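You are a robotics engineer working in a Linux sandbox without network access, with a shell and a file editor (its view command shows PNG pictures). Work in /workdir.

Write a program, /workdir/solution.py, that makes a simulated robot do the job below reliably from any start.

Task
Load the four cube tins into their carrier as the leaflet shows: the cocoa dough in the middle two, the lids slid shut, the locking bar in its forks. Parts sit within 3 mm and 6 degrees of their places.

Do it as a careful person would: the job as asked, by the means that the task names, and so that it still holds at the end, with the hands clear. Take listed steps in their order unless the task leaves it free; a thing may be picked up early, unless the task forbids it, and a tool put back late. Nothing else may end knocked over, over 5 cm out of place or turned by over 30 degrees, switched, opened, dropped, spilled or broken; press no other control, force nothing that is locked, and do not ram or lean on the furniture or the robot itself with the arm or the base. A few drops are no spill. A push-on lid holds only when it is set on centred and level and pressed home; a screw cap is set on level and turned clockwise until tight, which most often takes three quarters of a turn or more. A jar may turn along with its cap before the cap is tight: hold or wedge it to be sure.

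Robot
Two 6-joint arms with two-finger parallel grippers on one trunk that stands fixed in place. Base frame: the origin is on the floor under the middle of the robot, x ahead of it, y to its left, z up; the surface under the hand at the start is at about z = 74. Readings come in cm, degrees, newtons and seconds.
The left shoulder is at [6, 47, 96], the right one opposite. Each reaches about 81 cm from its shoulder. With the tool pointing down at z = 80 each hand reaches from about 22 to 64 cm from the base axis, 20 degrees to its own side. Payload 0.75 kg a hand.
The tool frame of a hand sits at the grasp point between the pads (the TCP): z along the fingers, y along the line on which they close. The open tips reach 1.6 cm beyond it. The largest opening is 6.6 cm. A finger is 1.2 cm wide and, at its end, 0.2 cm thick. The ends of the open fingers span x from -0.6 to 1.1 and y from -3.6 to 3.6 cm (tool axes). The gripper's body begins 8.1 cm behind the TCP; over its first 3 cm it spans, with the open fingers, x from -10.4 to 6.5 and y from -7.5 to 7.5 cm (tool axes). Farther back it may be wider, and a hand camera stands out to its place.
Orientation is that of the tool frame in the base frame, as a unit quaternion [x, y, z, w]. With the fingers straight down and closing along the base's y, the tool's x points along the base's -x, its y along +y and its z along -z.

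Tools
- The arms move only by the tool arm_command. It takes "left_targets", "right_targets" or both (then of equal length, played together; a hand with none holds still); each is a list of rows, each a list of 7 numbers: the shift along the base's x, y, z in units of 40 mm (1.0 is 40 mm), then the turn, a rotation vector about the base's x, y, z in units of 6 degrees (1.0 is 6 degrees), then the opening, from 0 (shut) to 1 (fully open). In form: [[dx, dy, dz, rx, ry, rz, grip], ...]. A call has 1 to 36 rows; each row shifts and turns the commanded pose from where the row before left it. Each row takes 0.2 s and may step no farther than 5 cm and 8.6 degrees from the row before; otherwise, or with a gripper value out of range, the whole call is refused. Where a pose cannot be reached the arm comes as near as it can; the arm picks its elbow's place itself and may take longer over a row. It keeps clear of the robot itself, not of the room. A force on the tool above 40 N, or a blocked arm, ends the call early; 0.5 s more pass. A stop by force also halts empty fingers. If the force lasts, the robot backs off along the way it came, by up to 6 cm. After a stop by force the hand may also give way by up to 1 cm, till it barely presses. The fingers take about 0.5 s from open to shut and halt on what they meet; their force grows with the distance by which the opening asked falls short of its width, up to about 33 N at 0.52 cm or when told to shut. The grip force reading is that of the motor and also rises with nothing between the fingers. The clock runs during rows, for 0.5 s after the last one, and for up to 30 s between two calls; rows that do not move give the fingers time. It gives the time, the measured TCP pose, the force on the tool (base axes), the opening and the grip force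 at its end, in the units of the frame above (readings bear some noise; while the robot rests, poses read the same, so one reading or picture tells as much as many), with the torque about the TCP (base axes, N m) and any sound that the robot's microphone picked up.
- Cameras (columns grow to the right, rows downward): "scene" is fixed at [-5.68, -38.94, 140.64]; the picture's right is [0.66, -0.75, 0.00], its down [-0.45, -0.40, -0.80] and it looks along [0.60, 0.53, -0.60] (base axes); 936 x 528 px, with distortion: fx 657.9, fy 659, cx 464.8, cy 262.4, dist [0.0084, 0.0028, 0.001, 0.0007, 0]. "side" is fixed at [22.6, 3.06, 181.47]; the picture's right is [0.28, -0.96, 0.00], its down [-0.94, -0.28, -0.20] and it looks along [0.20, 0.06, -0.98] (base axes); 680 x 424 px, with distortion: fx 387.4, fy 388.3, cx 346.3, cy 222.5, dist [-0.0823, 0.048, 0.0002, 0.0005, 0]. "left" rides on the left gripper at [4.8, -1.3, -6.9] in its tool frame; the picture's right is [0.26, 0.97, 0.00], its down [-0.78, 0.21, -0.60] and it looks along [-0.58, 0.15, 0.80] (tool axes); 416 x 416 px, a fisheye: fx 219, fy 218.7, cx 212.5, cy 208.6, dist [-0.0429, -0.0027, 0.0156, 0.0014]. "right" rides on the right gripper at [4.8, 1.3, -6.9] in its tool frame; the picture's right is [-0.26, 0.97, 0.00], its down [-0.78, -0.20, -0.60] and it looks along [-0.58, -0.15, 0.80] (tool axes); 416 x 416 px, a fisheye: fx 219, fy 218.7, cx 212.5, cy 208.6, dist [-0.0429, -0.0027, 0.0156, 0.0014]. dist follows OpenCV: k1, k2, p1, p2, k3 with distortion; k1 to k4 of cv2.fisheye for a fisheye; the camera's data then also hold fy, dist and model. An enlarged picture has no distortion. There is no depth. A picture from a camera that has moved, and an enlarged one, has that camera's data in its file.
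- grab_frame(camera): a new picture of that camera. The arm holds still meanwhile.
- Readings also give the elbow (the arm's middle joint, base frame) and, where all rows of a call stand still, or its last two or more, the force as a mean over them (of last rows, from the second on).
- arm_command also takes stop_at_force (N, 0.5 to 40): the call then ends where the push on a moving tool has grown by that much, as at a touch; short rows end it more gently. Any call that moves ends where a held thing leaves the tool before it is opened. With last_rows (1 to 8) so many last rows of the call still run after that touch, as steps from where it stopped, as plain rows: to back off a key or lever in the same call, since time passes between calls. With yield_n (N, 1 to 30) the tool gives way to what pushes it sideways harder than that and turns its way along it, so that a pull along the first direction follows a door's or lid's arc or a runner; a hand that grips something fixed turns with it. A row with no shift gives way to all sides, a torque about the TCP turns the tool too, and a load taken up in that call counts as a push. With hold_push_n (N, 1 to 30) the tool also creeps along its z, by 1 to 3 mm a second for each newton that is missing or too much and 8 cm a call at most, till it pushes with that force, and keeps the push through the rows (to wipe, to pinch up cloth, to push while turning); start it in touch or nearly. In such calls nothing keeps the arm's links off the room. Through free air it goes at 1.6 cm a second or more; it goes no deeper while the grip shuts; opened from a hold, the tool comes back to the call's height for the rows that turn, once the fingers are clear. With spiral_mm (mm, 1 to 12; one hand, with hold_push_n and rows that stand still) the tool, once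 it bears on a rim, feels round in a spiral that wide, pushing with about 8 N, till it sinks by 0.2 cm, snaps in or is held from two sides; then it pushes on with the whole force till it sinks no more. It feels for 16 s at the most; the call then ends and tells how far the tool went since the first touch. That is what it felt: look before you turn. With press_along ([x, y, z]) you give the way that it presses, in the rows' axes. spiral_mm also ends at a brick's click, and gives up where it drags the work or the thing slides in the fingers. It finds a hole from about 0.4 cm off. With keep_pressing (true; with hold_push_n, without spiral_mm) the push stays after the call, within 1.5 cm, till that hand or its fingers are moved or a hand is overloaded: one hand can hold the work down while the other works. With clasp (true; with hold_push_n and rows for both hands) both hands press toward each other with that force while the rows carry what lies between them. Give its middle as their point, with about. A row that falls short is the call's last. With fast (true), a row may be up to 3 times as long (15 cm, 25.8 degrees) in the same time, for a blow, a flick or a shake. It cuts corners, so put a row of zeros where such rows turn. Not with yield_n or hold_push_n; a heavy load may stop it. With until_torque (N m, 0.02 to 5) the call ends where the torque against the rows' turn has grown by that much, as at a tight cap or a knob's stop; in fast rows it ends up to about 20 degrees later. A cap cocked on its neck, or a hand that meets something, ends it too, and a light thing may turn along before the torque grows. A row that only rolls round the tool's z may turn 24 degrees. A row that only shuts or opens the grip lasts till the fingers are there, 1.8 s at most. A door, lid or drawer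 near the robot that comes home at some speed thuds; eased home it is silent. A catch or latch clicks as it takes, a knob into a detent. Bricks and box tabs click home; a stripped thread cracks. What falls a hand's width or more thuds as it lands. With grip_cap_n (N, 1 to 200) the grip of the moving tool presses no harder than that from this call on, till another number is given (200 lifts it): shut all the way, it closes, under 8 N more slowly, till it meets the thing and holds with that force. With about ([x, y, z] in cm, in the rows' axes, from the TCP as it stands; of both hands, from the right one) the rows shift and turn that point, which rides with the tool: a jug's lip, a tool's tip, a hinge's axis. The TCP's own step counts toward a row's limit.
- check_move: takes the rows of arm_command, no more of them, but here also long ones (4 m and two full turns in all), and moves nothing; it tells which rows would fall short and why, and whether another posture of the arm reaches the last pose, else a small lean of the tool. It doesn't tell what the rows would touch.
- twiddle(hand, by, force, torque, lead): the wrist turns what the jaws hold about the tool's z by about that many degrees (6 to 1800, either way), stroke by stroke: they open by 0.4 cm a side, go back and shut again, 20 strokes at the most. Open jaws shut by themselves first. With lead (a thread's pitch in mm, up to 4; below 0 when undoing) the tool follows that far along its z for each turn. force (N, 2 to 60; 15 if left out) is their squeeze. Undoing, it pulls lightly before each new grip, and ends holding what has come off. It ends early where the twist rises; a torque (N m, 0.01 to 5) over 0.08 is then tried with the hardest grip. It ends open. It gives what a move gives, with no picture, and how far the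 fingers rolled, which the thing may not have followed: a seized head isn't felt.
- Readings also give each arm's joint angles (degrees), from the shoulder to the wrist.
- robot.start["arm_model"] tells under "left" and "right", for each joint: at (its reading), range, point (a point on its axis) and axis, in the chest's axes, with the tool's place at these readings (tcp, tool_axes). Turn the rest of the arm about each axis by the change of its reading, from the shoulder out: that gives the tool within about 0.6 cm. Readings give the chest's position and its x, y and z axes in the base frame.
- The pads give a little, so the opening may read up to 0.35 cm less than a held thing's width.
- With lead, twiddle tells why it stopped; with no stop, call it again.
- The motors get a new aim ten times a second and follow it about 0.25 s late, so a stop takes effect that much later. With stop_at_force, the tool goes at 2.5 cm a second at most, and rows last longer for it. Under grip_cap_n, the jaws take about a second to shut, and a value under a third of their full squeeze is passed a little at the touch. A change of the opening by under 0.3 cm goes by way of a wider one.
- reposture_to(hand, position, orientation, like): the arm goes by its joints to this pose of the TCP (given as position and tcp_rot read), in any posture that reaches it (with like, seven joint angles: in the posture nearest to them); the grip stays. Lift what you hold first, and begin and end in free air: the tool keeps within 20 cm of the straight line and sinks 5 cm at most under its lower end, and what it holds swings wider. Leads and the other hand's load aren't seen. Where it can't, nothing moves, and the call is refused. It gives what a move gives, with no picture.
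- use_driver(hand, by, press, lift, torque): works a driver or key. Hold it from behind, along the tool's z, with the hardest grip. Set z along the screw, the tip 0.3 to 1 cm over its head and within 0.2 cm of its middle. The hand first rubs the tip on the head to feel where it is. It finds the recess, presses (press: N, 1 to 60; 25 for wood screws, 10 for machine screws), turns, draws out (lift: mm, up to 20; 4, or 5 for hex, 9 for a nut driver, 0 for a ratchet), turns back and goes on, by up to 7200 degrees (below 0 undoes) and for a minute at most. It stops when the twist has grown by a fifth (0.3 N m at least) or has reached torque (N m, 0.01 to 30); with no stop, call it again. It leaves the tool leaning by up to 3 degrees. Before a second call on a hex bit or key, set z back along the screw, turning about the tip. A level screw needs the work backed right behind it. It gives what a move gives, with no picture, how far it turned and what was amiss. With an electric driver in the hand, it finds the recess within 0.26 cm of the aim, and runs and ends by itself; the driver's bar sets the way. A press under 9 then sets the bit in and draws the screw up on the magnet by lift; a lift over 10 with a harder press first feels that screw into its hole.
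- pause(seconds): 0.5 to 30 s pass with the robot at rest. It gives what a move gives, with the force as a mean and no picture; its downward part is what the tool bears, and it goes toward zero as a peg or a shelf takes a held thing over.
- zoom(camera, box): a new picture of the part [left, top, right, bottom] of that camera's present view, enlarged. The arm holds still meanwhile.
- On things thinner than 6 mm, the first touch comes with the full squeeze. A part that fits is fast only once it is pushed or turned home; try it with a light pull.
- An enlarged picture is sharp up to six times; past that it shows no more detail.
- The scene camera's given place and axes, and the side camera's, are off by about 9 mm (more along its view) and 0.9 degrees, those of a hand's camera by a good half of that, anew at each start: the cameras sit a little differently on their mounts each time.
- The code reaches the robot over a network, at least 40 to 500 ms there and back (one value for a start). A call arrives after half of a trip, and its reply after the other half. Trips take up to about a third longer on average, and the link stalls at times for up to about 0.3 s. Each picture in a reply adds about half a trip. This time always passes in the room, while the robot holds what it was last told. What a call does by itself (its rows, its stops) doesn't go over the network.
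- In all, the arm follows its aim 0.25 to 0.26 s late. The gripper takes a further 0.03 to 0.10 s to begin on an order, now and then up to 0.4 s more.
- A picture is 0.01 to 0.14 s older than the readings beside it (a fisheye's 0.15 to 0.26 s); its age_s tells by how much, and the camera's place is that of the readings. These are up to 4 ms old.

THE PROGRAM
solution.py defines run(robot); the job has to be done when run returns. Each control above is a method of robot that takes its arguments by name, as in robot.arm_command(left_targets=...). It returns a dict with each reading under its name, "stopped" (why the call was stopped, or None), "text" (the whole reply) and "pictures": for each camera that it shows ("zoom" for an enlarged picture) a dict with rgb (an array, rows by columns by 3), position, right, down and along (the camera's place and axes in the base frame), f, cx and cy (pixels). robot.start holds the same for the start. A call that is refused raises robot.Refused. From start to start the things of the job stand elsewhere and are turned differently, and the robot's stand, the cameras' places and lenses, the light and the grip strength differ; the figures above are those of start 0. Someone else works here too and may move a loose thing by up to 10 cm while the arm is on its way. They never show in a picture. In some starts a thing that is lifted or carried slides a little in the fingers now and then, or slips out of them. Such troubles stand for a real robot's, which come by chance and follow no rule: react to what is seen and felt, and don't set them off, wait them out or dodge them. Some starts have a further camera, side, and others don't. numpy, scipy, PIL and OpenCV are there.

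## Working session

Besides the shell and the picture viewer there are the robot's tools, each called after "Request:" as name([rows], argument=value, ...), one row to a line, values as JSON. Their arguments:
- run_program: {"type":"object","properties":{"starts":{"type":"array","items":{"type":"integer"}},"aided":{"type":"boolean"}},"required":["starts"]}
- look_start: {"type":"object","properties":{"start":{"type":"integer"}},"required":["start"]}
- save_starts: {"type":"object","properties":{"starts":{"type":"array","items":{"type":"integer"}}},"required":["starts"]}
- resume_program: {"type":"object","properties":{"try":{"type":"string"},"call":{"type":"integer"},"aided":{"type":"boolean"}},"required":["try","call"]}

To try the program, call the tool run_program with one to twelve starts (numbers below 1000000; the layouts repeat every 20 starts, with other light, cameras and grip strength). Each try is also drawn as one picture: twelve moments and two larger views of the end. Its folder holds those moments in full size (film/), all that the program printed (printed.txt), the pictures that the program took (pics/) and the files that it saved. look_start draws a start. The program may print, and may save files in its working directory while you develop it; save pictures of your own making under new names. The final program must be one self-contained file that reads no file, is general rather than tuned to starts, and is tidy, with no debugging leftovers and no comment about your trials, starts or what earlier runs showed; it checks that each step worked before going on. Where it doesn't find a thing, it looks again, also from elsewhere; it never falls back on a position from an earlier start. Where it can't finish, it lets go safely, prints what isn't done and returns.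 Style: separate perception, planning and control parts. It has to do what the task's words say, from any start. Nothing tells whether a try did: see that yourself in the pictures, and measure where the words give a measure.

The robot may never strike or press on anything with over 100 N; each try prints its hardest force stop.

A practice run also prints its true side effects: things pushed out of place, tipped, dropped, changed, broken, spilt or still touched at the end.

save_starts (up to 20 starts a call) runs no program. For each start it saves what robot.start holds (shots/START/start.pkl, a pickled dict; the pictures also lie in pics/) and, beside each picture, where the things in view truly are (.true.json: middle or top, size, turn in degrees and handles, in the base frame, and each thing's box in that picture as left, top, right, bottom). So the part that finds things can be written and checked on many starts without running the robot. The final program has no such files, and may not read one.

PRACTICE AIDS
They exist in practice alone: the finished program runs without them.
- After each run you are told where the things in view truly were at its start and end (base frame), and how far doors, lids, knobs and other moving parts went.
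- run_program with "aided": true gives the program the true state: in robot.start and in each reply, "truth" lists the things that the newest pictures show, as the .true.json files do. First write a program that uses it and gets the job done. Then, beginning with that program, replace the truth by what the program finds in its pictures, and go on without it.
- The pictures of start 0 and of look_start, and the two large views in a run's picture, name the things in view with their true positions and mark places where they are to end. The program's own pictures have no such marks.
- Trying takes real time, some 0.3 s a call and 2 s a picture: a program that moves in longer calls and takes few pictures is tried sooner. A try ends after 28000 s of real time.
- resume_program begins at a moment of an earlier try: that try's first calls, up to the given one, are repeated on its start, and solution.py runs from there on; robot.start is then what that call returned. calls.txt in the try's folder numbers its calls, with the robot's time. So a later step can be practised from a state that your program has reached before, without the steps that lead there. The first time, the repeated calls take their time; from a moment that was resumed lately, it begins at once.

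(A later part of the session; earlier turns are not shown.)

```bash
cd /workdir && ls && wc -l src/* && cat build.sh && cat hook.py
```

```text
__pycache__
build.sh
dev.py
e1.py
ed.py
err_031_start12.pkl
err_031_start15.pkl
err_031_start16.pkl
err_031_start9.pkl
exp7.py
exp8.py
exp9.py
hook.py
lg
lib.py
mont.py
old
pics
runs
sb
shapefit.py
shots
sm
solution.py
src
src_028
src_032
start0
survey.pkl
sv
t10.py
t11.py
t12.py
t13.py
t14.py
t15.py
t16.py
t17.py
t18.py
t20.py
t21.py
t22.py
t23.py
t24.py
t25.py
t26.py
t27.py
t28.py
t29.py
t30.py
t31.py
t32.py
t33.py
t34.py
t35.py
t36.py
t40.py
t41.py
t42.py
t43.py
t44.py
t45.py
t46.py
t47.py
tp.py
tr.py
v.py
   224 src/a_geom.py
   244 src/b1_shape.py
   171 src/b2_parts.py
   213 src/b3_sight.py
   197 src/b4_survey.py
   289 src/c_plan.py
   160 src/d1_arm.py
   196 src/d2_hand.py
   297 src/e_job.py
  1991 total
#!/bin/bash
# build.sh LAST RESUME FIRST
cd /workdir; cat src/*.py > solution.py
if [ "$1" != final ]; then printf "\nLAST=${1:-99}\nRESUME='/workdir/runs/$2'\nFIRST=${3:-0}\nINJECT=dict(${INJ:-most=0})\n" >> solution.py; cat hook.py >> solution.py; fi
python3 -c "exec(open('solution.py').read())"


# ---- development harness ----
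import pickle, time, traceback, json, os, sys
sys.path.insert(0,'/workdir')
import dev as _dev
from PIL import Image as _Image
np.set_printoptions(precision=2,suppress=True,linewidth=220,floatmode='fixed')
_K={k.name:k for k in (CARRIER,TIN,LID,PLAIN,COCOA,BAR)}
_OBJ={**{n:k for n,k in _K.items()},**{n+'.shape':k.shape for n,k in _K.items()},'F1':FINGERS[1],'F-1':FINGERS[-1]}
class _P(pickle.Pickler):
    def persistent_id(s,o):
        if isinstance(o,_Robot): return 'robot'
        if isinstance(o,type) and globals().get(o.__name__) is o and o is not Rotation: return 'class:'+o.__name__
        if isinstance(o,(Kind,Shape)): return next((n for n,k in _OBJ.items() if k is o),None)
def _load(f,robot=None):
    class U(pickle.Unpickler):
        def persistent_load(s,i): return robot if i=='robot' else globals()[i[6:]] if i.startswith('class:') else _OBJ[i]
    return U(open(f,'rb')).load()
_S=dict(n=0,t=0,truth=None,t0=time.time())
def log(*a):
    a=tuple(str(x)[:70] if isinstance(x,Exception) else x for x in a)
    a+=_S.pop('extra',())
    with open('log.txt','a') as f: print(f"[{_S['n']:3d}]",*[round(x,2) if isinstance(x,float) else x for x in a],file=f)
def _true(part,frame=None):
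    frame=part.frame if frame is None else frame; key={'plain roll':'plain','cocoa roll':'cocoa','tin':'cube tin'}.get(part.kind.name,part.kind.name)
    c=[t for t in _S['truth'] or [] if key in t['name']]
    return min(c,key=lambda t:np.hypot(*(t['centre'][:2]-frame[:2,3]))) if c else None
def _rel(h,part):
    a,b=_true(part),_true(h.load,h.tool@h.hold)
    if not(a and b): return ()
    return 'true',apply(inverse(pose([*a['centre'][:2],a['foot_top_z'][0]],rot_z(yaw_of(part.frame)))),np.array(b['centre'])-[0,0,b['size'][2]/2]),b['tilt']
class _Robot:
    def __init__(s,r): s.r=r; s.start=r.start
    def __getattr__(s,name):
        def call(**k):
            r=getattr(s.r,name)(**k); _S['n']+=1; _S['t']=r.get('time_s',_S['t']); _S['last']=r
            if r.get('pictures'):
                _S['pic']=list(r['pictures'].values())[0]
                if r.get('truth'):
                    _S['truth']=r['truth']; open('truth.jsonl','a').write(json.dumps([_S['n'],r['truth']])+'\n')
            if r.get('stopped'): log('STOPPED',r['stopped'][:90],r['left_force'])
            for key in r:
                if 'sound' in key or 'heard' in key: log('SOUND',r[key])
            return r
        return call
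def _wrap(cls,name,after):
    f=getattr(cls,name)
    def g(self,*a,**k):
        r=f(self,*a,**k); after(self,r,*a,**k); return r
    setattr(cls,name,g)
def _looked(h,s,*a,**k):
    s.n=_S['n']; s.fixes=[]
    os.makedirs('s',exist_ok=True)
    _P(open(f's/{s.n:03d}.pkl','wb')).dump(dict(pic={k:v for k,v in _S['pic'].items() if k!='rgb'},hand={k:v for k,v in h.__dict__.items() if k not in('kinematics','world')},kin=h.kinematics,parts=(h.world.carrier,h.world.loaded,h.world.loose),truth=_S['truth']))
    _Image.fromarray(s.view.rgb).save(f's/{s.n:03d}.png')
def _tracked(h,s,part,*a,**k):
    f=next(f for f in s.fixes if f.error is h.error)
    if h.load and h.load.kind is LID and part.kind is CARRIER: part=min((p for p in h.world.loaded if p.kind is TIN),key=lambda p:apart(p.frame,h.tool)[0])
    _P(open(f's/{s.n:03d}.fit','wb')).dump(([(h.load.kind,inverse(h.mount)@h.hold)] if h.load else [])+[(p.kind,inverse(h.tool@h.mount)@p.frame) for p in h.world.parts() if p.root is part.root and p is not h.load])
    log(h.side[0],'track',part.kind.name,'{%.1f %.1f %.1f'%(*part.frame[:2,3],yaw_of(part.frame)),'sh %.2f de'%f.shown,(h.error-h.usual_error)[2:5],'} %.2f'%f.support,
        *(('load',difference(inverse(part.frame)@h.tool@h.hold,np.eye(4)),'%.2f'%getattr(s,'gs',0),*_rel(h,part)) if h.load else ('tip',apply(inverse(part.frame)@h.tool,TIP))))
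_wrap(Hand,'look',_looked); _wrap(Hand,'track',_tracked)
_wrap(Sight,'locate',lambda s,r,*a,**k: s.fixes.append(r) if hasattr(s,'fixes') else None)
_gauge=gauge
def gauge(part,spread,sights,others):
    r=_gauge(part,spread,sights,others); _S['gs']=r[1]
    for s in sights: _P(open(f's/{s.n:03d}.fit','wb')).dump([(part.kind,inverse(s.camera())@r[0])]); s.gs=r[1]
    a=_true(part); b=min((t for t in _S['truth'] or [] if t['name']=='cube tin'),key=lambda t:np.hypot(*(t['centre'][:2]-part.frame[:2,3])),default=None)
    if a and b and part.kind in (LID,PLAIN,COCOA): _S['extra']=('true',rot_z(-yaw_of(part.frame))@(np.array(a['centre'])-b['centre']),a['tilt'])
    return r
def _gr(s,r,kind,hold,*a,**k):
    s.gs=r[1]; d=apply(inverse(r[0]),TIP)-apply(inverse(hold),TIP); t=difference(r[0],hold)[3:]
    if r[2] or r[1]<.45: log('  HOLD',kind.name,'dtip',d,'turn',t,'%.2f'%r[1])
_wrap(Sight,'grasped',_gr)
_wrap(Arm,'grip',lambda h,r,*a,**k: log(h.side[0],'grip',float(a[0]),'->',h.width))
def _wb(job,r):
    h=job.left; log('  bar',r[0],r[1],'%.2f'%_S['gs'],*_rel(h,job.world.carrier))
_wrap(Job,'watch_bar',_wb)
_sb=Job.steer_bar
def _steer(job,ends,*a,**k): log('steer',ends[0],ends[1]); return _sb(job,ends,*a,**k)
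Job.steer_bar=_steer
class _Done(Exception): pass
def _next(job,r):
    if r[0].__name__!='prove': _P(open(f'state{_S["n"]}.pkl','wb')).dump((0,job)); log('==',r[0].__name__,len(job.world.loaded),'t',_S['t'],'real',round(time.time()-_S['t0']))
    if (len(job.world.loaded)>=LAST and r[0].__name__!='prove') or _S['n']>2500: raise _Done
    if r[0].__name__=='turn_over': log('TURN',r[2].side,'lean %.0f -> %.0f tilt %.0f -> %.0f'%(lean_of(r[1].frame),lean_of(r[4]),180-lean_of(r[1].frame@r[3].tool),180-lean_of(r[4]@r[3].tool)),r[4][:2,3])
_wrap(Job,'next_step',_next)
_wrap(Job,'survey',lambda job,r: log('survey missing',[k.name for k in job.world.missing()]))
_make_out=make_out
def make_out(kind,*a):
    r=_make_out(kind,*a); p=Part(kind,r[0]); t=_true(p)
    log('STRAY',kind.name,p.middle,'lean %.0f sup %.2f'%(lean_of(r[0]),r[1]),*(('true',t['centre'],t['tilt']) if t else ())); return r
import random
def _inject(h,row):
    def cut(rows):
        del h._send
        k=min(row,len(rows)-1); R=[[*map(float,r),0.0] for r in rows[:k]]+[[*map(float,r),min(1,(h.width+1.2)/6.6)] for r in (list(rows[k:k+1])+[np.zeros(6)]*3)[:3]]
        h._read(h.robot.arm_command(**{h.side+'_targets':R})); raise Setback('injected drop')
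    h._send=cut
def _picked(h,r,part,grasp):
    rng=_S.setdefault('rng',random.Random(str(h.robot.start['left_position'])))
    if rng.random()<INJECT.get(part.kind.name.split()[-1],0) and _S.get('drops',0)<INJECT['most'] and _S.get('lastdrop')!=len(h.world.loaded):
        _S['drops']=_S.get('drops',0)+1; _S['lastdrop']=len(h.world.loaded); _inject(h,rng.randint(*INJECT['rows']))
_wrap(Hand,'pick',_picked)
def run(robot):
    robot=_Robot(robot)
    if robot.start['time_s']>0: job=_load(RESUME,robot)[1]; job.surveyed&=not FIRST; _S['n']=int(RESUME.split('state')[-1][:-4])
    else: job=Job(robot)
    try:
        done=job.work(); job.stand_down(); log('== end',done,_S['t'],round(time.time()-_S['t0']))
    except _Done: pass
    except Exception:
        log('EXC',[(f.name,f.lineno) for f in traceback.extract_tb(sys.exc_info()[2])][2:],repr(sys.exc_info()[1])); print(sys.exc_info()[1])
print=lambda *a,_p=print,**k: _p(*a,**k) if k else None
```

```bash
cd /workdir && cat src/e_job.py | head -520
```

```text
# ============================================================================
# The job
# ============================================================================

LOOKOUTS = {"left": [([39, 44, 97], 0, 5), ([56, 44, 97], 0, 10), ([58, 27, 94], -12, 18), ([56, 10, 94], -12, 27),
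                     ([39, 16, 97], -12, 8)],
            "right": [([55, -9, 96], 20, 20), ([39, -9, 97], 15, 8)]}
ORDER = (TIN,) * 4 + ROLLS + (LID,) * 4 + (BAR,)
PATIENCE = 12  # steps and setbacks in a row that bring no further part in


class Job:
    def __init__(self, robot):
        self.world = World()
        self.left, self.right = (Hand(robot, side, self.world) for side in ("left", "right"))
        self.tours, self.drawn, self.surveyed = 0, False, False

    def tour(self, hand):
        """Pictures of the table from above, each time from slightly other places."""
        sights, aside = [], rot_z(137 * self.tours) @ [2.5 * min(self.tours, 1), 0, 0]
        for position, heading, tilt in LOOKOUTS[hand.side]:
            hand.arrive(pose(position + aside, tool_rotation(heading, tilt)))
            sights.append(hand.look())
        hand.move(REST[hand.side], pace=4.0)
        return sights

    def survey(self):
        left, right = self.tour(self.left), self.tour(self.right)
        self.tours += 1
        if not self.world.anchor(left):
            raise Setback("the carrier is not seen")
        self.world.align(self.world.spot_carrier(right))
        self.left.calibrate(left)
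        self.right.calibrate(right)
        guesses = self.world.take_stock(left + right)
        if len(self.world.loaded) < len(ORDER):
            kind, base, seat = self.next_seat()
            guesses.append(Part(kind, base.frame @ seat))
        for guess in guesses:
            if guess.kind in self.world.missing():
                hand = self.left if abreast(guess.middle, self.left.kinematics.shoulder) < 66 or guess.middle[1] > 0 else self.right
                self.world.add_stray(guess, hand.look_round(guess.middle))
                hand.travel(REST[hand.side])
        self.world.map_room(left + right)

    def start_afresh(self):
        self.right.withdraw()
        self.left.withdraw()
        self.survey()
        if self.world.missing():
            self.survey()
        self.surveyed = True

    def next_seat(self):
        """The kind of part that goes in next, what it goes onto, and where on that."""
        done = len(self.world.loaded)
        kind = ORDER[done]
        if kind in (TIN, BAR):
            return kind, self.world.carrier, POCKETS[done] if kind is TIN else BAR_SEAT
        return kind, self.world.loaded[done % 4], LID_SHUT if kind is LID else ROLL_SEAT

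    def seat(self, gap, away=(0, 0, 4.0)):
        self.world.fit_in(self.left.load, *self.next_seat()[1:])
        self.left.let_go(gap, away)

    def load_tin(self, tin, grasp):
        hand, (_, carrier, pocket) = self.left, self.next_seat()
        hand.pick(tin, grasp)
        hand.lower(carrier, lambda: clear_of(hand.placing(carrier.frame @ pocket), TIN_RELEASE, carrier),
                   POCKET_TOP + 0.3, 0.25, 0.45)
        self.seat(0.8)

    def load_roll(self, roll, grasp):
        hand, tin = self.left, self.next_seat()[1]
        hand.pick(roll, grasp)
        hand.lower(tin, lambda: clear_of(hand.placing(tin.frame @ ROLL_SEAT), ROLL_RELEASE, tin),
                   TIN_HEIGHT - 0.7, 0.12, 0.6, ROLL_LANDING)
        self.seat(0.55, OVER_ROLL)

    def close_tin(self, lid, grasp):
        hand, tin = self.left, self.next_seat()[1]

        def slid(back, up=0.0):
            return hand.placing(tin.frame @ pose([-back, 0, up]) @ LID_SHUT)

        hand.pick(lid, grasp)
        hand.line_up(tin, lambda: slid(6.0, 0.8), 0.14, (1, 0, -1))
        hand.way_out = [slid(6.0)]
        for back, up in ((5.2, -0.05), (4.0, -0.05), (1.5, 0), (-0.25, 0)):
            hand.move(slid(back, up), pace=0.4, learn=0)
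            hand.track(tin)
        if not lies_in(lid, tin.frame @ LID_SHUT):
            raise Setback("the lid does not run on its tin's rim")
        self.seat(2.0)

    def inspect(self, part):
        """How far a part that has been put in lies from its seat; None if it is not seen there."""
        sights = self.right.watch(self.left) if part.kind is BAR else [self.left.track(part)]
        if part.kind in ROLLS:
            part.base.local = part.base.seat
            self.world.measure(part.base, TIN_PLAY, sights)
        return self.world.measure(part, SEAT_SPREADS[part.kind], sights)

    def prove(self, part):
        """Look whether the part that went in last sits right, and mend it if not."""
        post = self.left.eased(tool_at(part.middle + [-1, 0, 8], tool_rotation(-15, 28)))
        if part.kind is not BAR and apart(self.left.tool, post)[0] > 7:
            self.left.travel(post)
        for attempt in range(6):
            miss = self.inspect(part)
            log("CONFIRM", part.kind.name, miss)
            if miss is None:
                break
            if sits_right(part.kind, miss / (1 + 0.08 * attempt)):
                part.local, part.sound = part.seat, True
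                return
            if part.kind in ROLLS:
                self.centre_roll(part)
            elif part.kind is LID and miss[2] < 0.25:
                self.left.slide(part, sliding_grasps(self.left, part.base)[0], pose([0.3 - miss[0], 0, 0]))
            else:
                break
        self.world.take_out(part)
        raise Setback(f"the {part.kind.name} does not sit right")

    def centre_roll(self, roll):
        """Draw a roll to the middle of its tin with the shut fingertips on the trailing side of its top."""
        hand, tin = self.left, roll.base
        spot = np.r_[0.6 * unit(roll.local[:2, 3]), ROLL_HEIGHT]

        def touch(height):
            return raised(fingertips_on(apply(roll.frame, spot), rotation), height)

        rotation = hand.eased(tool_at(roll.middle + [1.5, 0, 2], tool_rotation(-30, 15)))[:3, :3]
        hand.grip(0)
        hand.line_up(roll, lambda: touch(1.3), 0.25)
        hand.move(touch(-0.3), pace=0.3, learn=0)
        for _ in range(5):
            miss = self.inspect(roll)
            log("  drag", miss)
            if miss is None or np.linalg.norm(miss[:2]) < 0.08:
                break
            hand.drag(-0.8 * tin.frame[:3, :2] @ miss[:2])
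        hand.move(raised(hand.tool, 2.5), shifted(hand.tool, OVER_ROLL), pace=2.6)

    def relay_lid(self, hand, lid, grasp, place):
        self.left.travel(REST["left"])
        hand.pick(lid, grasp)
        hand.set_down(place)
        hand.track(lid)
        lid.sound = True
        hand.travel(REST[hand.side])

    def turn_over(self, part, hand, grasp, place):
        hand.pick(part, grasp)
        hand.set_down(place)
        self.surveyed = False

    def draw_carrier(self, grasp, place):
        carrier = self.world.carrier
        self.left.slide(carrier, grasp, inverse(carrier.frame) @ place, 0.2)
        self.drawn, self.surveyed = True, False

    def fetch_bar(self, bar):
        """Bring the bar out from behind the carrier while that is still empty."""
        hand, carrier = self.left, self.world.carrier
        tilt, lean = choose_bar_grasp(hand, self.world, bar)
        choose_bar_place(hand, self.world, bar, tilt)
        hand.pick(bar, bar_grasp(-90, tilt, lean))
        hand.travel(carrier.frame @ pose([-2, 5, FORK_TOP + 3]) @ inverse(hand.hold))
        for _, fix in self.world.spot_carrier([hand.look()]):
            carrier.put(fix.frame)
        hand.set_down(choose_bar_place(hand, self.world, bar, tilt))
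        hand.track(bar)
        bar.sound, self.surveyed = True, False

    def watch_bar(self):
        """How far the held bar's two ends lie from their places."""
        hand, bar = self.left, self.left.load
        bar.put(hand.tool @ hand.hold)
        frame, support = gauge(bar, [0.3, 0.8, 0.3, 3, 1.5, 1], self.right.watch(hand), self.world.parts(bar))
        if support < 0.4 or hand.width < 0.6 * hand.held_width:
            raise Setback("the bar is not seen in the fingers")
        hand.hold = hand.steady_hold = inverse(hand.tool) @ frame
        return apply(inverse(self.world.carrier.frame @ BAR_SEAT) @ frame, BAR_ENDS) - BAR_ENDS

    def steer_bar(self, ends, within=np.inf, learn=0.7):
        """Move the held bar till its ends lie as given, and tell where they are."""
        for attempt in range(6):
            goal = self.left.placing(self.world.carrier.frame @ BAR_SEAT @ bar_between(ends))
            self.left.move(clear_of(goal, 1.4, *self.world.loaded), pace=0.3, learn=learn)
            seen = self.watch_bar()
            if (np.abs(seen - ends) < np.multiply(within, 1 + 0.2 * attempt)).all():
                break
        return seen

    def lock(self, bar):
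        """Bring the bar down behind the lids' tabs, set its right end in against the fork's wall, then its left."""
        hand, carrier = self.left, self.world.carrier
        self.right.grip(FULL_WIDTH)
        hand.pick(bar, bar_grasp(-90, *choose_bar_grasp(hand, self.world, bar)))
        ends = np.array([[-0.7, 0.4, 5.2], [-0.8, 0.4, 6.6]])
        hand.travel(raised(hand.placing(carrier.frame @ BAR_SEAT @ bar_between(ends)), 1.5))
        hand.track(carrier)
        self.watch_bar()
        self.steer_bar(ends, [0.3, 0.4, 1.0])
        ends[:, 2] = 3.0, 4.4
        self.steer_bar(ends, [0.3, 0.3, 0.5])
        for end, levels in enumerate((((2.7, 4.3), (1.2, 2.8)), ((1.0, 2.6), (1.2, 1.2)))):
            for probe in (-0.05, -0.05, -0.3, 0.15, -0.15):
                ends[end, 0], ends[:, 2] = probe, levels[0]
                self.steer_bar(ends, np.roll([[0.15, 0.25, 0.4], [0.4, 0.25, 0.5]], end, 0), 0.7 - 0.3 * end)
                ends[:, 2] = levels[1]
                if self.steer_bar(ends, learn=0)[:end + 1, 2].max() < 1.75:
                    break
            else:
                raise Setback("the bar does not go into its forks")
            ends[:, 1] = -0.2
        self.seat(0.9)

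    def preparation(self):
        """The step, if any, that has to come while the carrier is empty."""
        if not self.drawn and (choice := choose_carrier_place(self.left, self.world)):
            return self.draw_carrier, *choice
        for bar in self.world.spare(BAR):
            if BAR.pitch_of(bar.frame) == 0 and not (bar.sound and bar_waits_well(self.left, self.world, bar, bar.frame)):
                return self.fetch_bar, bar
        return None

    def next_step(self):
        """What to do next: a method and its arguments."""
        hand, world = self.left, self.world
        if not self.surveyed:
            return (self.start_afresh,)
        if world.loaded and not world.loaded[-1].sound:
            return self.prove, world.loaded[-1]
        if not world.loaded and (step := self.preparation()):
            return step
        kind, base, seat = self.next_seat()
        for part in world.spare(kind):
            if lies_in(part, base.frame @ seat):
                return world.fit_in, part, base, seat
            if kind is BAR:
                return self.lock, part
        if kind is TIN and (choice := choose_tin(hand, world, base.frame @ seat)):
            return self.load_tin, *choice
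        if kind in ROLLS and (choice := choose_roll(hand, world, kind, base)):
            return self.load_roll, *choice
        if kind is LID and (choice := choose_lid(hand, world, base)):
            return self.close_tin, *choice
        for giver in (self.right, hand):
            if kind is LID and (choice := choose_relay(giver, hand, world, base)):
                return self.relay_lid, giver, *choice
        for part in world.spare(kind):
            if choice := choose_turn((hand, self.right), world, part):
                return self.turn_over, part, *choice
        raise Setback(f"there is no {kind.name} that the hands can take")

    def work(self):
        """Take step after step till all parts sit right; gives how many do."""
        done = idle = 0
        while done < len(ORDER) and idle < PATIENCE:
            try:
                step, *arguments = self.next_step()
                step(*arguments)
            except Setback as setback:
                log("SETBACK", setback)
                print(f"Setback: {setback}.")
                self.surveyed = False
            sound = sum(part.sound for part in self.world.loaded)
            done, idle = sound, 0 if sound > done else idle + 1
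        return done

    def stand_down(self):
        """Leave the hands empty and clear; a load that cannot be put back is given up."""
        for hand in (self.right, self.left):
            for attempt in range(4):
                try:
                    hand.withdraw()
                    break
                except Setback as setback:
                    print(f"Setback: {setback}.")
                    hand.load = hand.load if attempt < 2 else None


def run(robot):
    job = Job(robot)
    try:
        done = job.work()
    finally:
        job.stand_down()
    if done < len(ORDER):
        print("Not done. Still to go in:", ", ".join(kind.name for kind in ORDER[done:]))
    else:
        print("Done: the tins are filled, shut and locked in their carrier.")
```

```bash
cd /workdir && cat src/a_geom.py src/b2_parts.py
```

```text
import copy
import itertools
from collections import namedtuple

import cv2
import numpy as np
from scipy import ndimage, optimize
from scipy.spatial import ConvexHull
from scipy.spatial.transform import Rotation


# ============================================================================
# Geometry: rigid poses (4 x 4, cm), cameras, arm kinematics
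# ============================================================================

def rotvec(degrees):
    return Rotation.from_rotvec(np.asarray(degrees, float), degrees=True).as_matrix()


def rot_x(angle):
    return rotvec([angle, 0, 0])


def rot_y(angle):
    return rotvec([0, angle, 0])


def rot_z(angle):
    return rotvec([0, 0, angle])


def turn_of(rotation):
    """Rotation vector (degrees) of a rotation or a pose."""
    return Rotation.from_matrix(rotation[:3, :3]).as_rotvec(degrees=True)


def pose(position=(0, 0, 0), rotation=None):
    out = np.eye(4)
    out[:3, 3] = position
    if rotation is not None:
        out[:3, :3] = rotation[:3, :3]
    return out


def inverse(frame):
    return np.linalg.inv(frame)


def apply(frame, points):
    return np.asarray(points, float) @ frame[:3, :3].T + frame[:3, 3]


def shifted(frame, shift):
    return pose(frame[:3, 3] + shift, frame)


def raised(frame, height):
    return shifted(frame, [0, 0, height])


def yaw_of(frame):
    """The heading of a frame, told by its y axis, which is the one that parts topple about."""
    return np.degrees(np.arctan2(-frame[0, 1], frame[1, 1]))


def lean_of(frame):
    return np.degrees(np.arccos(np.clip(frame[2, 2], -1, 1)))


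def wrap(angle, period=360.0):
    return (angle + period / 2) % period - period / 2


def apart(a, b):
    """Distance (cm) and angle (degrees) between two poses."""
    return np.linalg.norm(a[:3, 3] - b[:3, 3]), np.linalg.norm(turn_of(a[:3, :3] @ b[:3, :3].T))


def abreast(a, b):
    """The distance between two points as seen from above."""
    return np.hypot(a[0] - b[0], a[1] - b[1])


def difference(a, b):
    """The shift and the turn about its own origin that take pose b to pose a."""
    return np.r_[a[:3, 3] - b[:3, 3], turn_of(a[:3, :3] @ b[:3, :3].T)]


def offset(frame, change):
    return pose(frame[:3, 3] + change[:3], rotvec(change[3:]) @ frame[:3, :3])


def blend(a, b, share):
    return offset(a, share * difference(b, a))


def unit(vectors):
    vectors = np.asarray(vectors, float)
    return vectors / np.maximum(np.linalg.norm(vectors, axis=-1, keepdims=True), 1e-12)


def tool_rotation(heading, tilt):
    """Fingers leaning by tilt from straight down toward heading, closing on a level line."""
    return rot_z(heading) @ rot_y(-tilt) @ np.diag([-1.0, 1.0, -1.0])


def angle_about(axis, a, b):
    """The turn about the axis that brings vector a nearest to vector b."""
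    return np.degrees(np.arctan2(axis @ np.cross(a, b), a @ b - (a @ axis) * (b @ axis)))


class Kinematics:
    """The six turning joints of one arm, from the robot's own arm model. The last three meet in the wrist."""

    def __init__(self, model, chest):
        self.live = [i for i, axis in enumerate(model["axis"]) if np.linalg.norm(axis) > 0.5]
        self.at = np.array(model["at"], float)[self.live]
        self.limits = np.array(model["range"], float)[self.live]
        self.points = apply(chest, np.array(model["point"], float)[self.live])
        self.axes = unit(np.array(model["axis"], float)[self.live] @ chest[:3, :3].T)
        self.home = chest @ pose(model["tcp"], Rotation.from_matrix(np.array(model["tool_axes"], float).T).as_matrix())
        self.shoulder, elbow, self.wrist = self.points[[1, 2, 4]]
        self.upper_arm, self.forearm = elbow - self.shoulder, self.wrist - elbow
        self.lengths = np.linalg.norm([self.upper_arm, self.forearm], axis=1)
        self.wrist_in_tool = apply(inverse(self.home), self.wrist)

    def forward(self, joints):
        frame = np.eye(4)
        for turn, point in zip(rotvec(self.axes * (joints - self.at)[:, None]), self.points):
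            frame = frame @ pose(point - turn @ point, turn)
        return frame @ self.home

    def solve(self, goal, near=(0,) * 6):
        """The joints for a tool pose; of the wrist's two postures, the one whose roll is nearer to the given one."""
        axes, (upper, lower) = self.axes, self.lengths
        stretch = apply(goal, self.wrist_in_tool) - self.shoulder
        bend = np.degrees(np.arccos(np.clip((stretch @ stretch - upper ** 2 - lower ** 2) / (2 * upper * lower), -1, 1)))
        turns = np.zeros(6)
        turns[0] = angle_about(axes[0], self.wrist - self.shoulder, stretch)
        turns[2] = bend - angle_about(axes[2], self.upper_arm, self.forearm)
        swing, _, elbow = rotvec(axes[:3] * turns[:3, None])
        turns[1] = angle_about(axes[1], self.upper_arm + elbow @ self.forearm, swing.T @ stretch)
        rest = (swing @ rotvec(axes[1] * turns[1]) @ elbow).T @ goal[:3, :3] @ self.home[:3, :3].T
        roll = self.at[3] + angle_about(axes[3], axes[5], rest @ axes[5])
        turns[3] = near[3] + wrap(roll - near[3], 180) - self.at[3]
        for joint, other in ((4, 5), (5, 4)):
            rest = rotvec(axes[joint - 1] * turns[joint - 1]).T @ rest
            turns[joint] = wrap(self.at[joint] + angle_about(axes[joint], axes[other], rest @ axes[other])) - self.at[joint]
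        return self.at + turns

    def spare_reach(self, goal):
        """How much farther (cm) the wrist could get from the shoulder."""
        return self.lengths.sum() - np.linalg.norm(apply(goal, self.wrist_in_tool) - self.shoulder)

    def at_ease(self, joints):
        """Whether the joints are well within their ranges."""
        margins = [5, 2, 5, 40, 5, 12]
        return ((joints > self.limits[:, 0] + margins) & (joints < self.limits[:, 1] - margins)).all()

    def follow(self, frames, joints):
        """The joints all along a chain of tool poses."""
        return np.array(list(itertools.accumulate(frames, lambda near, frame: self.solve(frame, near), initial=joints))[1:])


class View:
    """One picture with its lens; frame is the camera's pose as the robot reports it."""

    def __init__(self, picture):
        self.rgb = np.asarray(picture["rgb"])
        self.height, self.width = self.rgb.shape[:2]
        axes = np.array([picture["right"], picture["down"], picture["along"]], float).T
        self.frame = pose(picture["position"], Rotation.from_matrix(axes).as_matrix())
        self.focal = np.array([picture["f"], picture.get("fy", picture["f"])], float)
        self.centre = np.array([picture["cx"], picture["cy"]], float)
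        self.dist = None if picture.get("dist") is None else np.array(picture["dist"], float)
        self.fisheye = picture.get("model") == "fisheye"
        self.tones = np.log(cv2.GaussianBlur(self.rgb.astype(np.float32), (0, 0), 0.7) + 60)
        yellow = np.log(cv2.GaussianBlur(self.rgb.astype(np.float32), (0, 0), 1.0) + 6) @ np.float32([-1.4, 2.4, -1])
        self.yellow = yellow - np.median(yellow[(self.rgb.max(2) > 60) & (np.abs(yellow) < 0.3)])

    def shows(self, pixels, border=4):
        inside = ((pixels > border) & (pixels < [self.width - border - 1, self.height - border - 1])).all(-1)
        return inside & (np.linalg.norm((pixels - self.centre) / self.focal, axis=-1) < 1.03) if self.fisheye else inside

    @staticmethod
    def sample(image, pixels):
        return cv2.remap(image, pixels.astype(np.float32), None, cv2.INTER_LINEAR, borderMode=cv2.BORDER_REPLICATE)

    def _bend(self, theta):
        return theta * np.polyval(np.r_[self.dist[::-1], 1.0], theta ** 2)

    def _distort(self, xy):
        k1, k2, p1, p2, k3 = self.dist
        x, y = xy[..., 0], xy[..., 1]
        r2 = np.minimum(x * x + y * y, 2.0)
        gain = 1 + r2 * (k1 + r2 * (k2 + r2 * k3))
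        return np.stack([x * gain + 2 * p1 * x * y + p2 * (r2 + 2 * x * x),
                         y * gain + 2 * p2 * x * y + p1 * (r2 + 2 * y * y)], -1)

    def project(self, points):
        """Pixels of points given in the camera's frame."""
        points = np.asarray(points, float)
        if self.fisheye:
            radius = np.maximum(np.hypot(points[..., :1], points[..., 1:2]), 1e-9)
            xy = points[..., :2] / radius * self._bend(np.minimum(np.arctan2(radius, points[..., 2:]), 1.5))
        else:
            xy = points[..., :2] / np.maximum(points[..., 2:], 0.05)
            if self.dist is not None:
                xy = self._distort(xy)
        return xy * self.focal + self.centre

    def rays(self, pixels):
        """Unit rays of pixels, in the camera's frame."""
        seen = (np.asarray(pixels, float) - self.centre) / self.focal
        if self.fisheye:
            bent = np.maximum(np.linalg.norm(seen, axis=-1, keepdims=True), 1e-9)
            grid = np.linspace(0, 1.5, 600)
            theta = np.interp(bent, self._bend(grid), grid)
            return np.concatenate([seen / bent * np.sin(theta), np.cos(theta)], -1)
        xy = seen
        if self.dist is not None:
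            for _ in range(8):
                xy = xy + seen - self._distort(xy)
        return unit(np.concatenate([xy, np.ones_like(xy[..., :1])], -1))


# ----------------------------------------------------------------------------
# The parts. Each frame has its origin under the part's middle, z up, and x the
# way that the lids slide.
# ----------------------------------------------------------------------------

TABLE_Z = 74.0
FULL_WIDTH = 6.6
TIP = np.array([0.44, 0, 1.6])
PINCH = np.array([0.2, 0, 0.9])
TRAY_FLOOR = 0.4
CARRIER_FLOOR = 0.36
POCKET_TOP = 1.86
POCKETS = [pose([0.5, 7.6 * k, CARRIER_FLOOR]) for k in (-1.5, -0.5, 0.5, 1.5)]
FORK_TOP = 6.4
BAR_SEAT = pose([-3.13, 0, 4.3])
BAR_HALF = 16.8
BAR_ENDS = np.array([[0, -BAR_HALF, 0], [0, BAR_HALF, 0]])
BAR_HEIGHT = 1.7
TIN_HEIGHT = 5.4
TIN_FLOOR = 0.12
RIM_HALF = 2.95
ROLL_RADIUS = 1.85
ROLL_HEIGHT = 4.0
ROLL_SEAT = pose([0, 0, 0.3])
LID_HALF = 3.17
LID_SKIRT = 0.62
LID_TOP = 0.82
TAB_HALF = 1.4
TAB_X = 0.13 - LID_HALF
TAB_TOP = 2.72
LID_SHUT = pose([0, 0, TIN_HEIGHT - LID_SKIRT])


def carrier_solids():
    floor, seat, slot = CARRIER_FLOOR, BAR_SEAT[2, 3], BAR_SEAT[0, 3]
    solids = [box([-4.3, 4.3], [-17.2, 17.2], [0, floor])]
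    for pocket in POCKETS:
        solids += square_ring([(3.03, floor), (2.98, POCKET_TOP), (2.84, 1.55), (2.82, floor)], pocket[:2, 3])
    prongs = [[[slot + side * x, y, z] for y in (15.62, 17.2)
               for x, z in ((1.17, seat), (1.17, FORK_TOP), (0.62, FORK_TOP), (0.36, 6.0), (0.36, seat))]
              for side in (1, -1)]
    return solids + mirrored(box([-4.3, -1.96], [15.62, 17.2], [floor, seat]),
                             box([-4.3, -1.96], [16.92, 17.2], [seat, FORK_TOP]), *prongs)


def tin_solids():
    wall = [[x, side * y, z] for x, y in ((2.6, 2.6), (2.7, 2.6)) for side in (1, -1) for z in (TIN_FLOOR, TIN_HEIGHT)]
    rim = [[x, side * y, z] for x, y in ((2.6, 2.6), (2.75, 2.75), (RIM_HALF, 2.55)) for side in (1, -1)
           for z in (TIN_HEIGHT - 0.3, TIN_HEIGHT)]
    sides = [np.array(solid) @ rot_z(90 * k).T for k in range(4) for solid in (wall, rim)]
    floor = np.vstack([box([-2.7, 2.7], [-2.6, 2.6], [0.03, TIN_FLOOR]), box([-2.6, 2.6], [-2.7, 2.7], [0.03, TIN_FLOOR])])
    return sides + [floor]


def lid_solids():
    back = -LID_HALF
    plate = [[x, y, z] for y in (-3.3, 3.3) for x, z in
             ((back, LID_TOP), (LID_HALF, LID_TOP), (LID_HALF - 0.4, LID_SKIRT), (back, LID_SKIRT))]
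    tab = [[x, side * y, z] for x in (back, back + 0.26) for side in (1, -1) for y, z in
           ((TAB_HALF, LID_TOP), (TAB_HALF, TAB_TOP - 0.42), (TAB_HALF - 0.42, TAB_TOP))]
    stop = box([back, back + 0.24], [-2.72, 2.72], [0, LID_SKIRT])
    return [np.array(plate), np.array(tab), stop] + mirrored(box([back, LID_HALF - 0.62], [3.06, 3.3], [0, LID_SKIRT]))


def roll_solids():
    around = np.radians(np.arange(0, 360, 18))
    profile = (1.68, 0), (1.83, 0.7), (1.83, 3.1), (1.77, 3.7), (1.57, ROLL_HEIGHT)
    return [np.array([[r * np.cos(a), r * np.sin(a), z] for a in around for r, z in profile])]


def finger_solid(side, depth):
    """A finger's wedge in the tool frame, shut, from its tip back to depth behind the grasp point."""
    tip = np.array([[-0.04, 0, 1.6], [0.92, 0, 1.6], [0.92, 0.22, 1.6], [-0.04, 0.22, 1.6]])
    root = np.array([[-1.33, 0.35, -2], [1.97, 0.39, -2], [1.65, 1.77, -2], [-1.4, 0.9, -2]])
    return np.vstack([tip, tip + (root - tip) * (depth + 1.6) / 3.6]) * [1, side, 1]


def knuckle_solid(side):
    around = np.radians(np.arange(0, 360, 45))
    return np.array([[x, side * (1.94 + 0.92 * np.cos(a)), 0.92 * np.sin(a) - 5.18] for a in around for x in (-0.2, 2.72)])


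class Kind:
    """A sort of part.

    Seen from above it is told by its outline at the given level, which repeats after period degrees, and by its
    tint (1 yellower than the table, -1 redder). turns are the yaws that its outline cannot tell apart.
    lies are the pitches at which it can rest, from upright on, each with the yaw after which it then looks the same.
    """

    def __init__(self, name, shape, level, tint, period, turns=(0,), lies=()):
        self.name, self.shape, self.level, self.tint = name, shape, level, tint
        self.period, self.turns, self.lies = period, turns, dict(lies)
        self.middle = np.array([0, 0, level / 2])
        flat = (np.abs(shape.middles[:, 2] - level) < 0.01) & (np.abs(shape.halves[:, 2]) < 0.01)
        shares = np.linspace(-0.8, 0.8, 5)[:, None]
        self.outline = (shape.middles[flat, None, :2] + shares * shape.halves[flat, None, :2]).reshape(-1, 2)
        self.bearings = np.repeat(np.arctan2(shape.halves[flat, 1], shape.halves[flat, 0]), len(shares))
        self.radius = np.linalg.norm(self.outline, axis=1).max()

    def pitch_of(self, frame):
        """The way of resting that is nearest to the pose."""
        return max(self.lies, key=lambda pitch: rot_y(pitch)[2] @ frame[2, :3])

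    def resting(self, point, height, rotation):
        """The pose with that rotation which has the middle over the point and the lowest corner at the height."""
        return pose([*(point - rotation @ self.middle)[:2], height - (self.shape.corners @ rotation[2]).min()], rotation)


CARRIER = Kind("carrier", Shape(carrier_solids(), 1.3), POCKET_TOP, 0, 180, (0, 180))
TIN = Kind("tin", Shape(tin_solids(), 0.8, lambda middles: np.abs(middles[:, 2] - TIN_HEIGHT + 0.3) > 0.01),
           TIN_HEIGHT, 1, 90, lies={0: 90, 87.3: 360, 180: 90})
LID = Kind("lid", Shape(lid_solids()), LID_TOP, 1, 90, (0, 90, -90, 180), {0: 360, -90: 360, 162.6: 360})
PLAIN = Kind("plain roll", Shape(roll_solids(), 0.6, rounded=True), ROLL_HEIGHT, 1, 1, lies={0: 30, 90: 180, 180: 30})
COCOA = Kind("cocoa roll", PLAIN.shape, ROLL_HEIGHT, -1, 1, lies=PLAIN.lies)
BAR = Kind("bar", Shape([box([-0.3, 0.3], [-BAR_HALF, BAR_HALF], [0, BAR_HEIGHT])], 0.9,
                        lambda middles: np.where(np.abs(middles[:, 1]) > BAR_HALF - 0.1, 5.0, 1.0)),
           BAR_HEIGHT, 0, 180, lies={0: 180, 90: 180})
ROLLS = (PLAIN, COCOA, COCOA, PLAIN)
SEAT_SPREADS = {TIN: [0.4, 0.4, 0.6, 4, 4, 2], LID: [0.6, 0.2, 0.3, 2, 3, 2], BAR: [0.3, 0.3, 0.8, 2.5, 3, 1],
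                **dict.fromkeys(ROLLS, [0.45, 0.45, 0.03, 0.1, 0.1, 0.01])}
TIN_PLAY = [0.1, 0.1, 0.02, 0.1, 0.1, 1.0]
FINGERS = {side: Shape([finger_solid(side, 5.5), knuckle_solid(side)], 5.0) for side in (1, -1)}


class Part:
    """A part on the table, or riding on a base: local is where it is on that, seat where it belongs.

    It is sound while it is known to stand level on the table, or right in its seat.
    """

    def __init__(self, kind, frame, sound=True):
        self.kind, self.local, self.sound = kind, frame, sound
        self.base = self.seat = None

    @property
    def frame(self):
        return self.local if self.base is None else self.base.frame @ self.local

    @property
    def middle(self):
        return apply(self.frame, self.kind.middle)

    @property
    def root(self):
        return self if self.base is None else self.base.root

    def put(self, frame, base=None):
        self.base, self.local = base, frame if base is None else inverse(base.frame) @ frame

    def blocks(self):
        """A level frame, and the corners in it of boxes that hold the part's solids."""
        frame = self.frame
        if frame[2, 2] > 0.9995:
            return frame, *self.kind.shape.bounds.transpose(1, 0, 2)
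        level = pose(frame[:3, 3], rot_z(yaw_of(frame)))
        corners = apply(inverse(level) @ frame, self.kind.shape.corners)
        return level, corners.min(0)[None], corners.max(0)[None]


def ground(points, parts, margin):
    """The height of the tallest thing under each point or within the margin of it."""
    height = np.full(len(points), TABLE_Z)
    for part in parts:
        frame, low, high = part.blocks()
        local = apply(inverse(frame), points)[:, None, :2]
        over = ((local > low[:, :2] - margin) & (local < high[:, :2] + margin)).all(2)
        height = np.maximum(height, (over * (high[:, 2] + frame[2, 3])).max(1))
    return height
```

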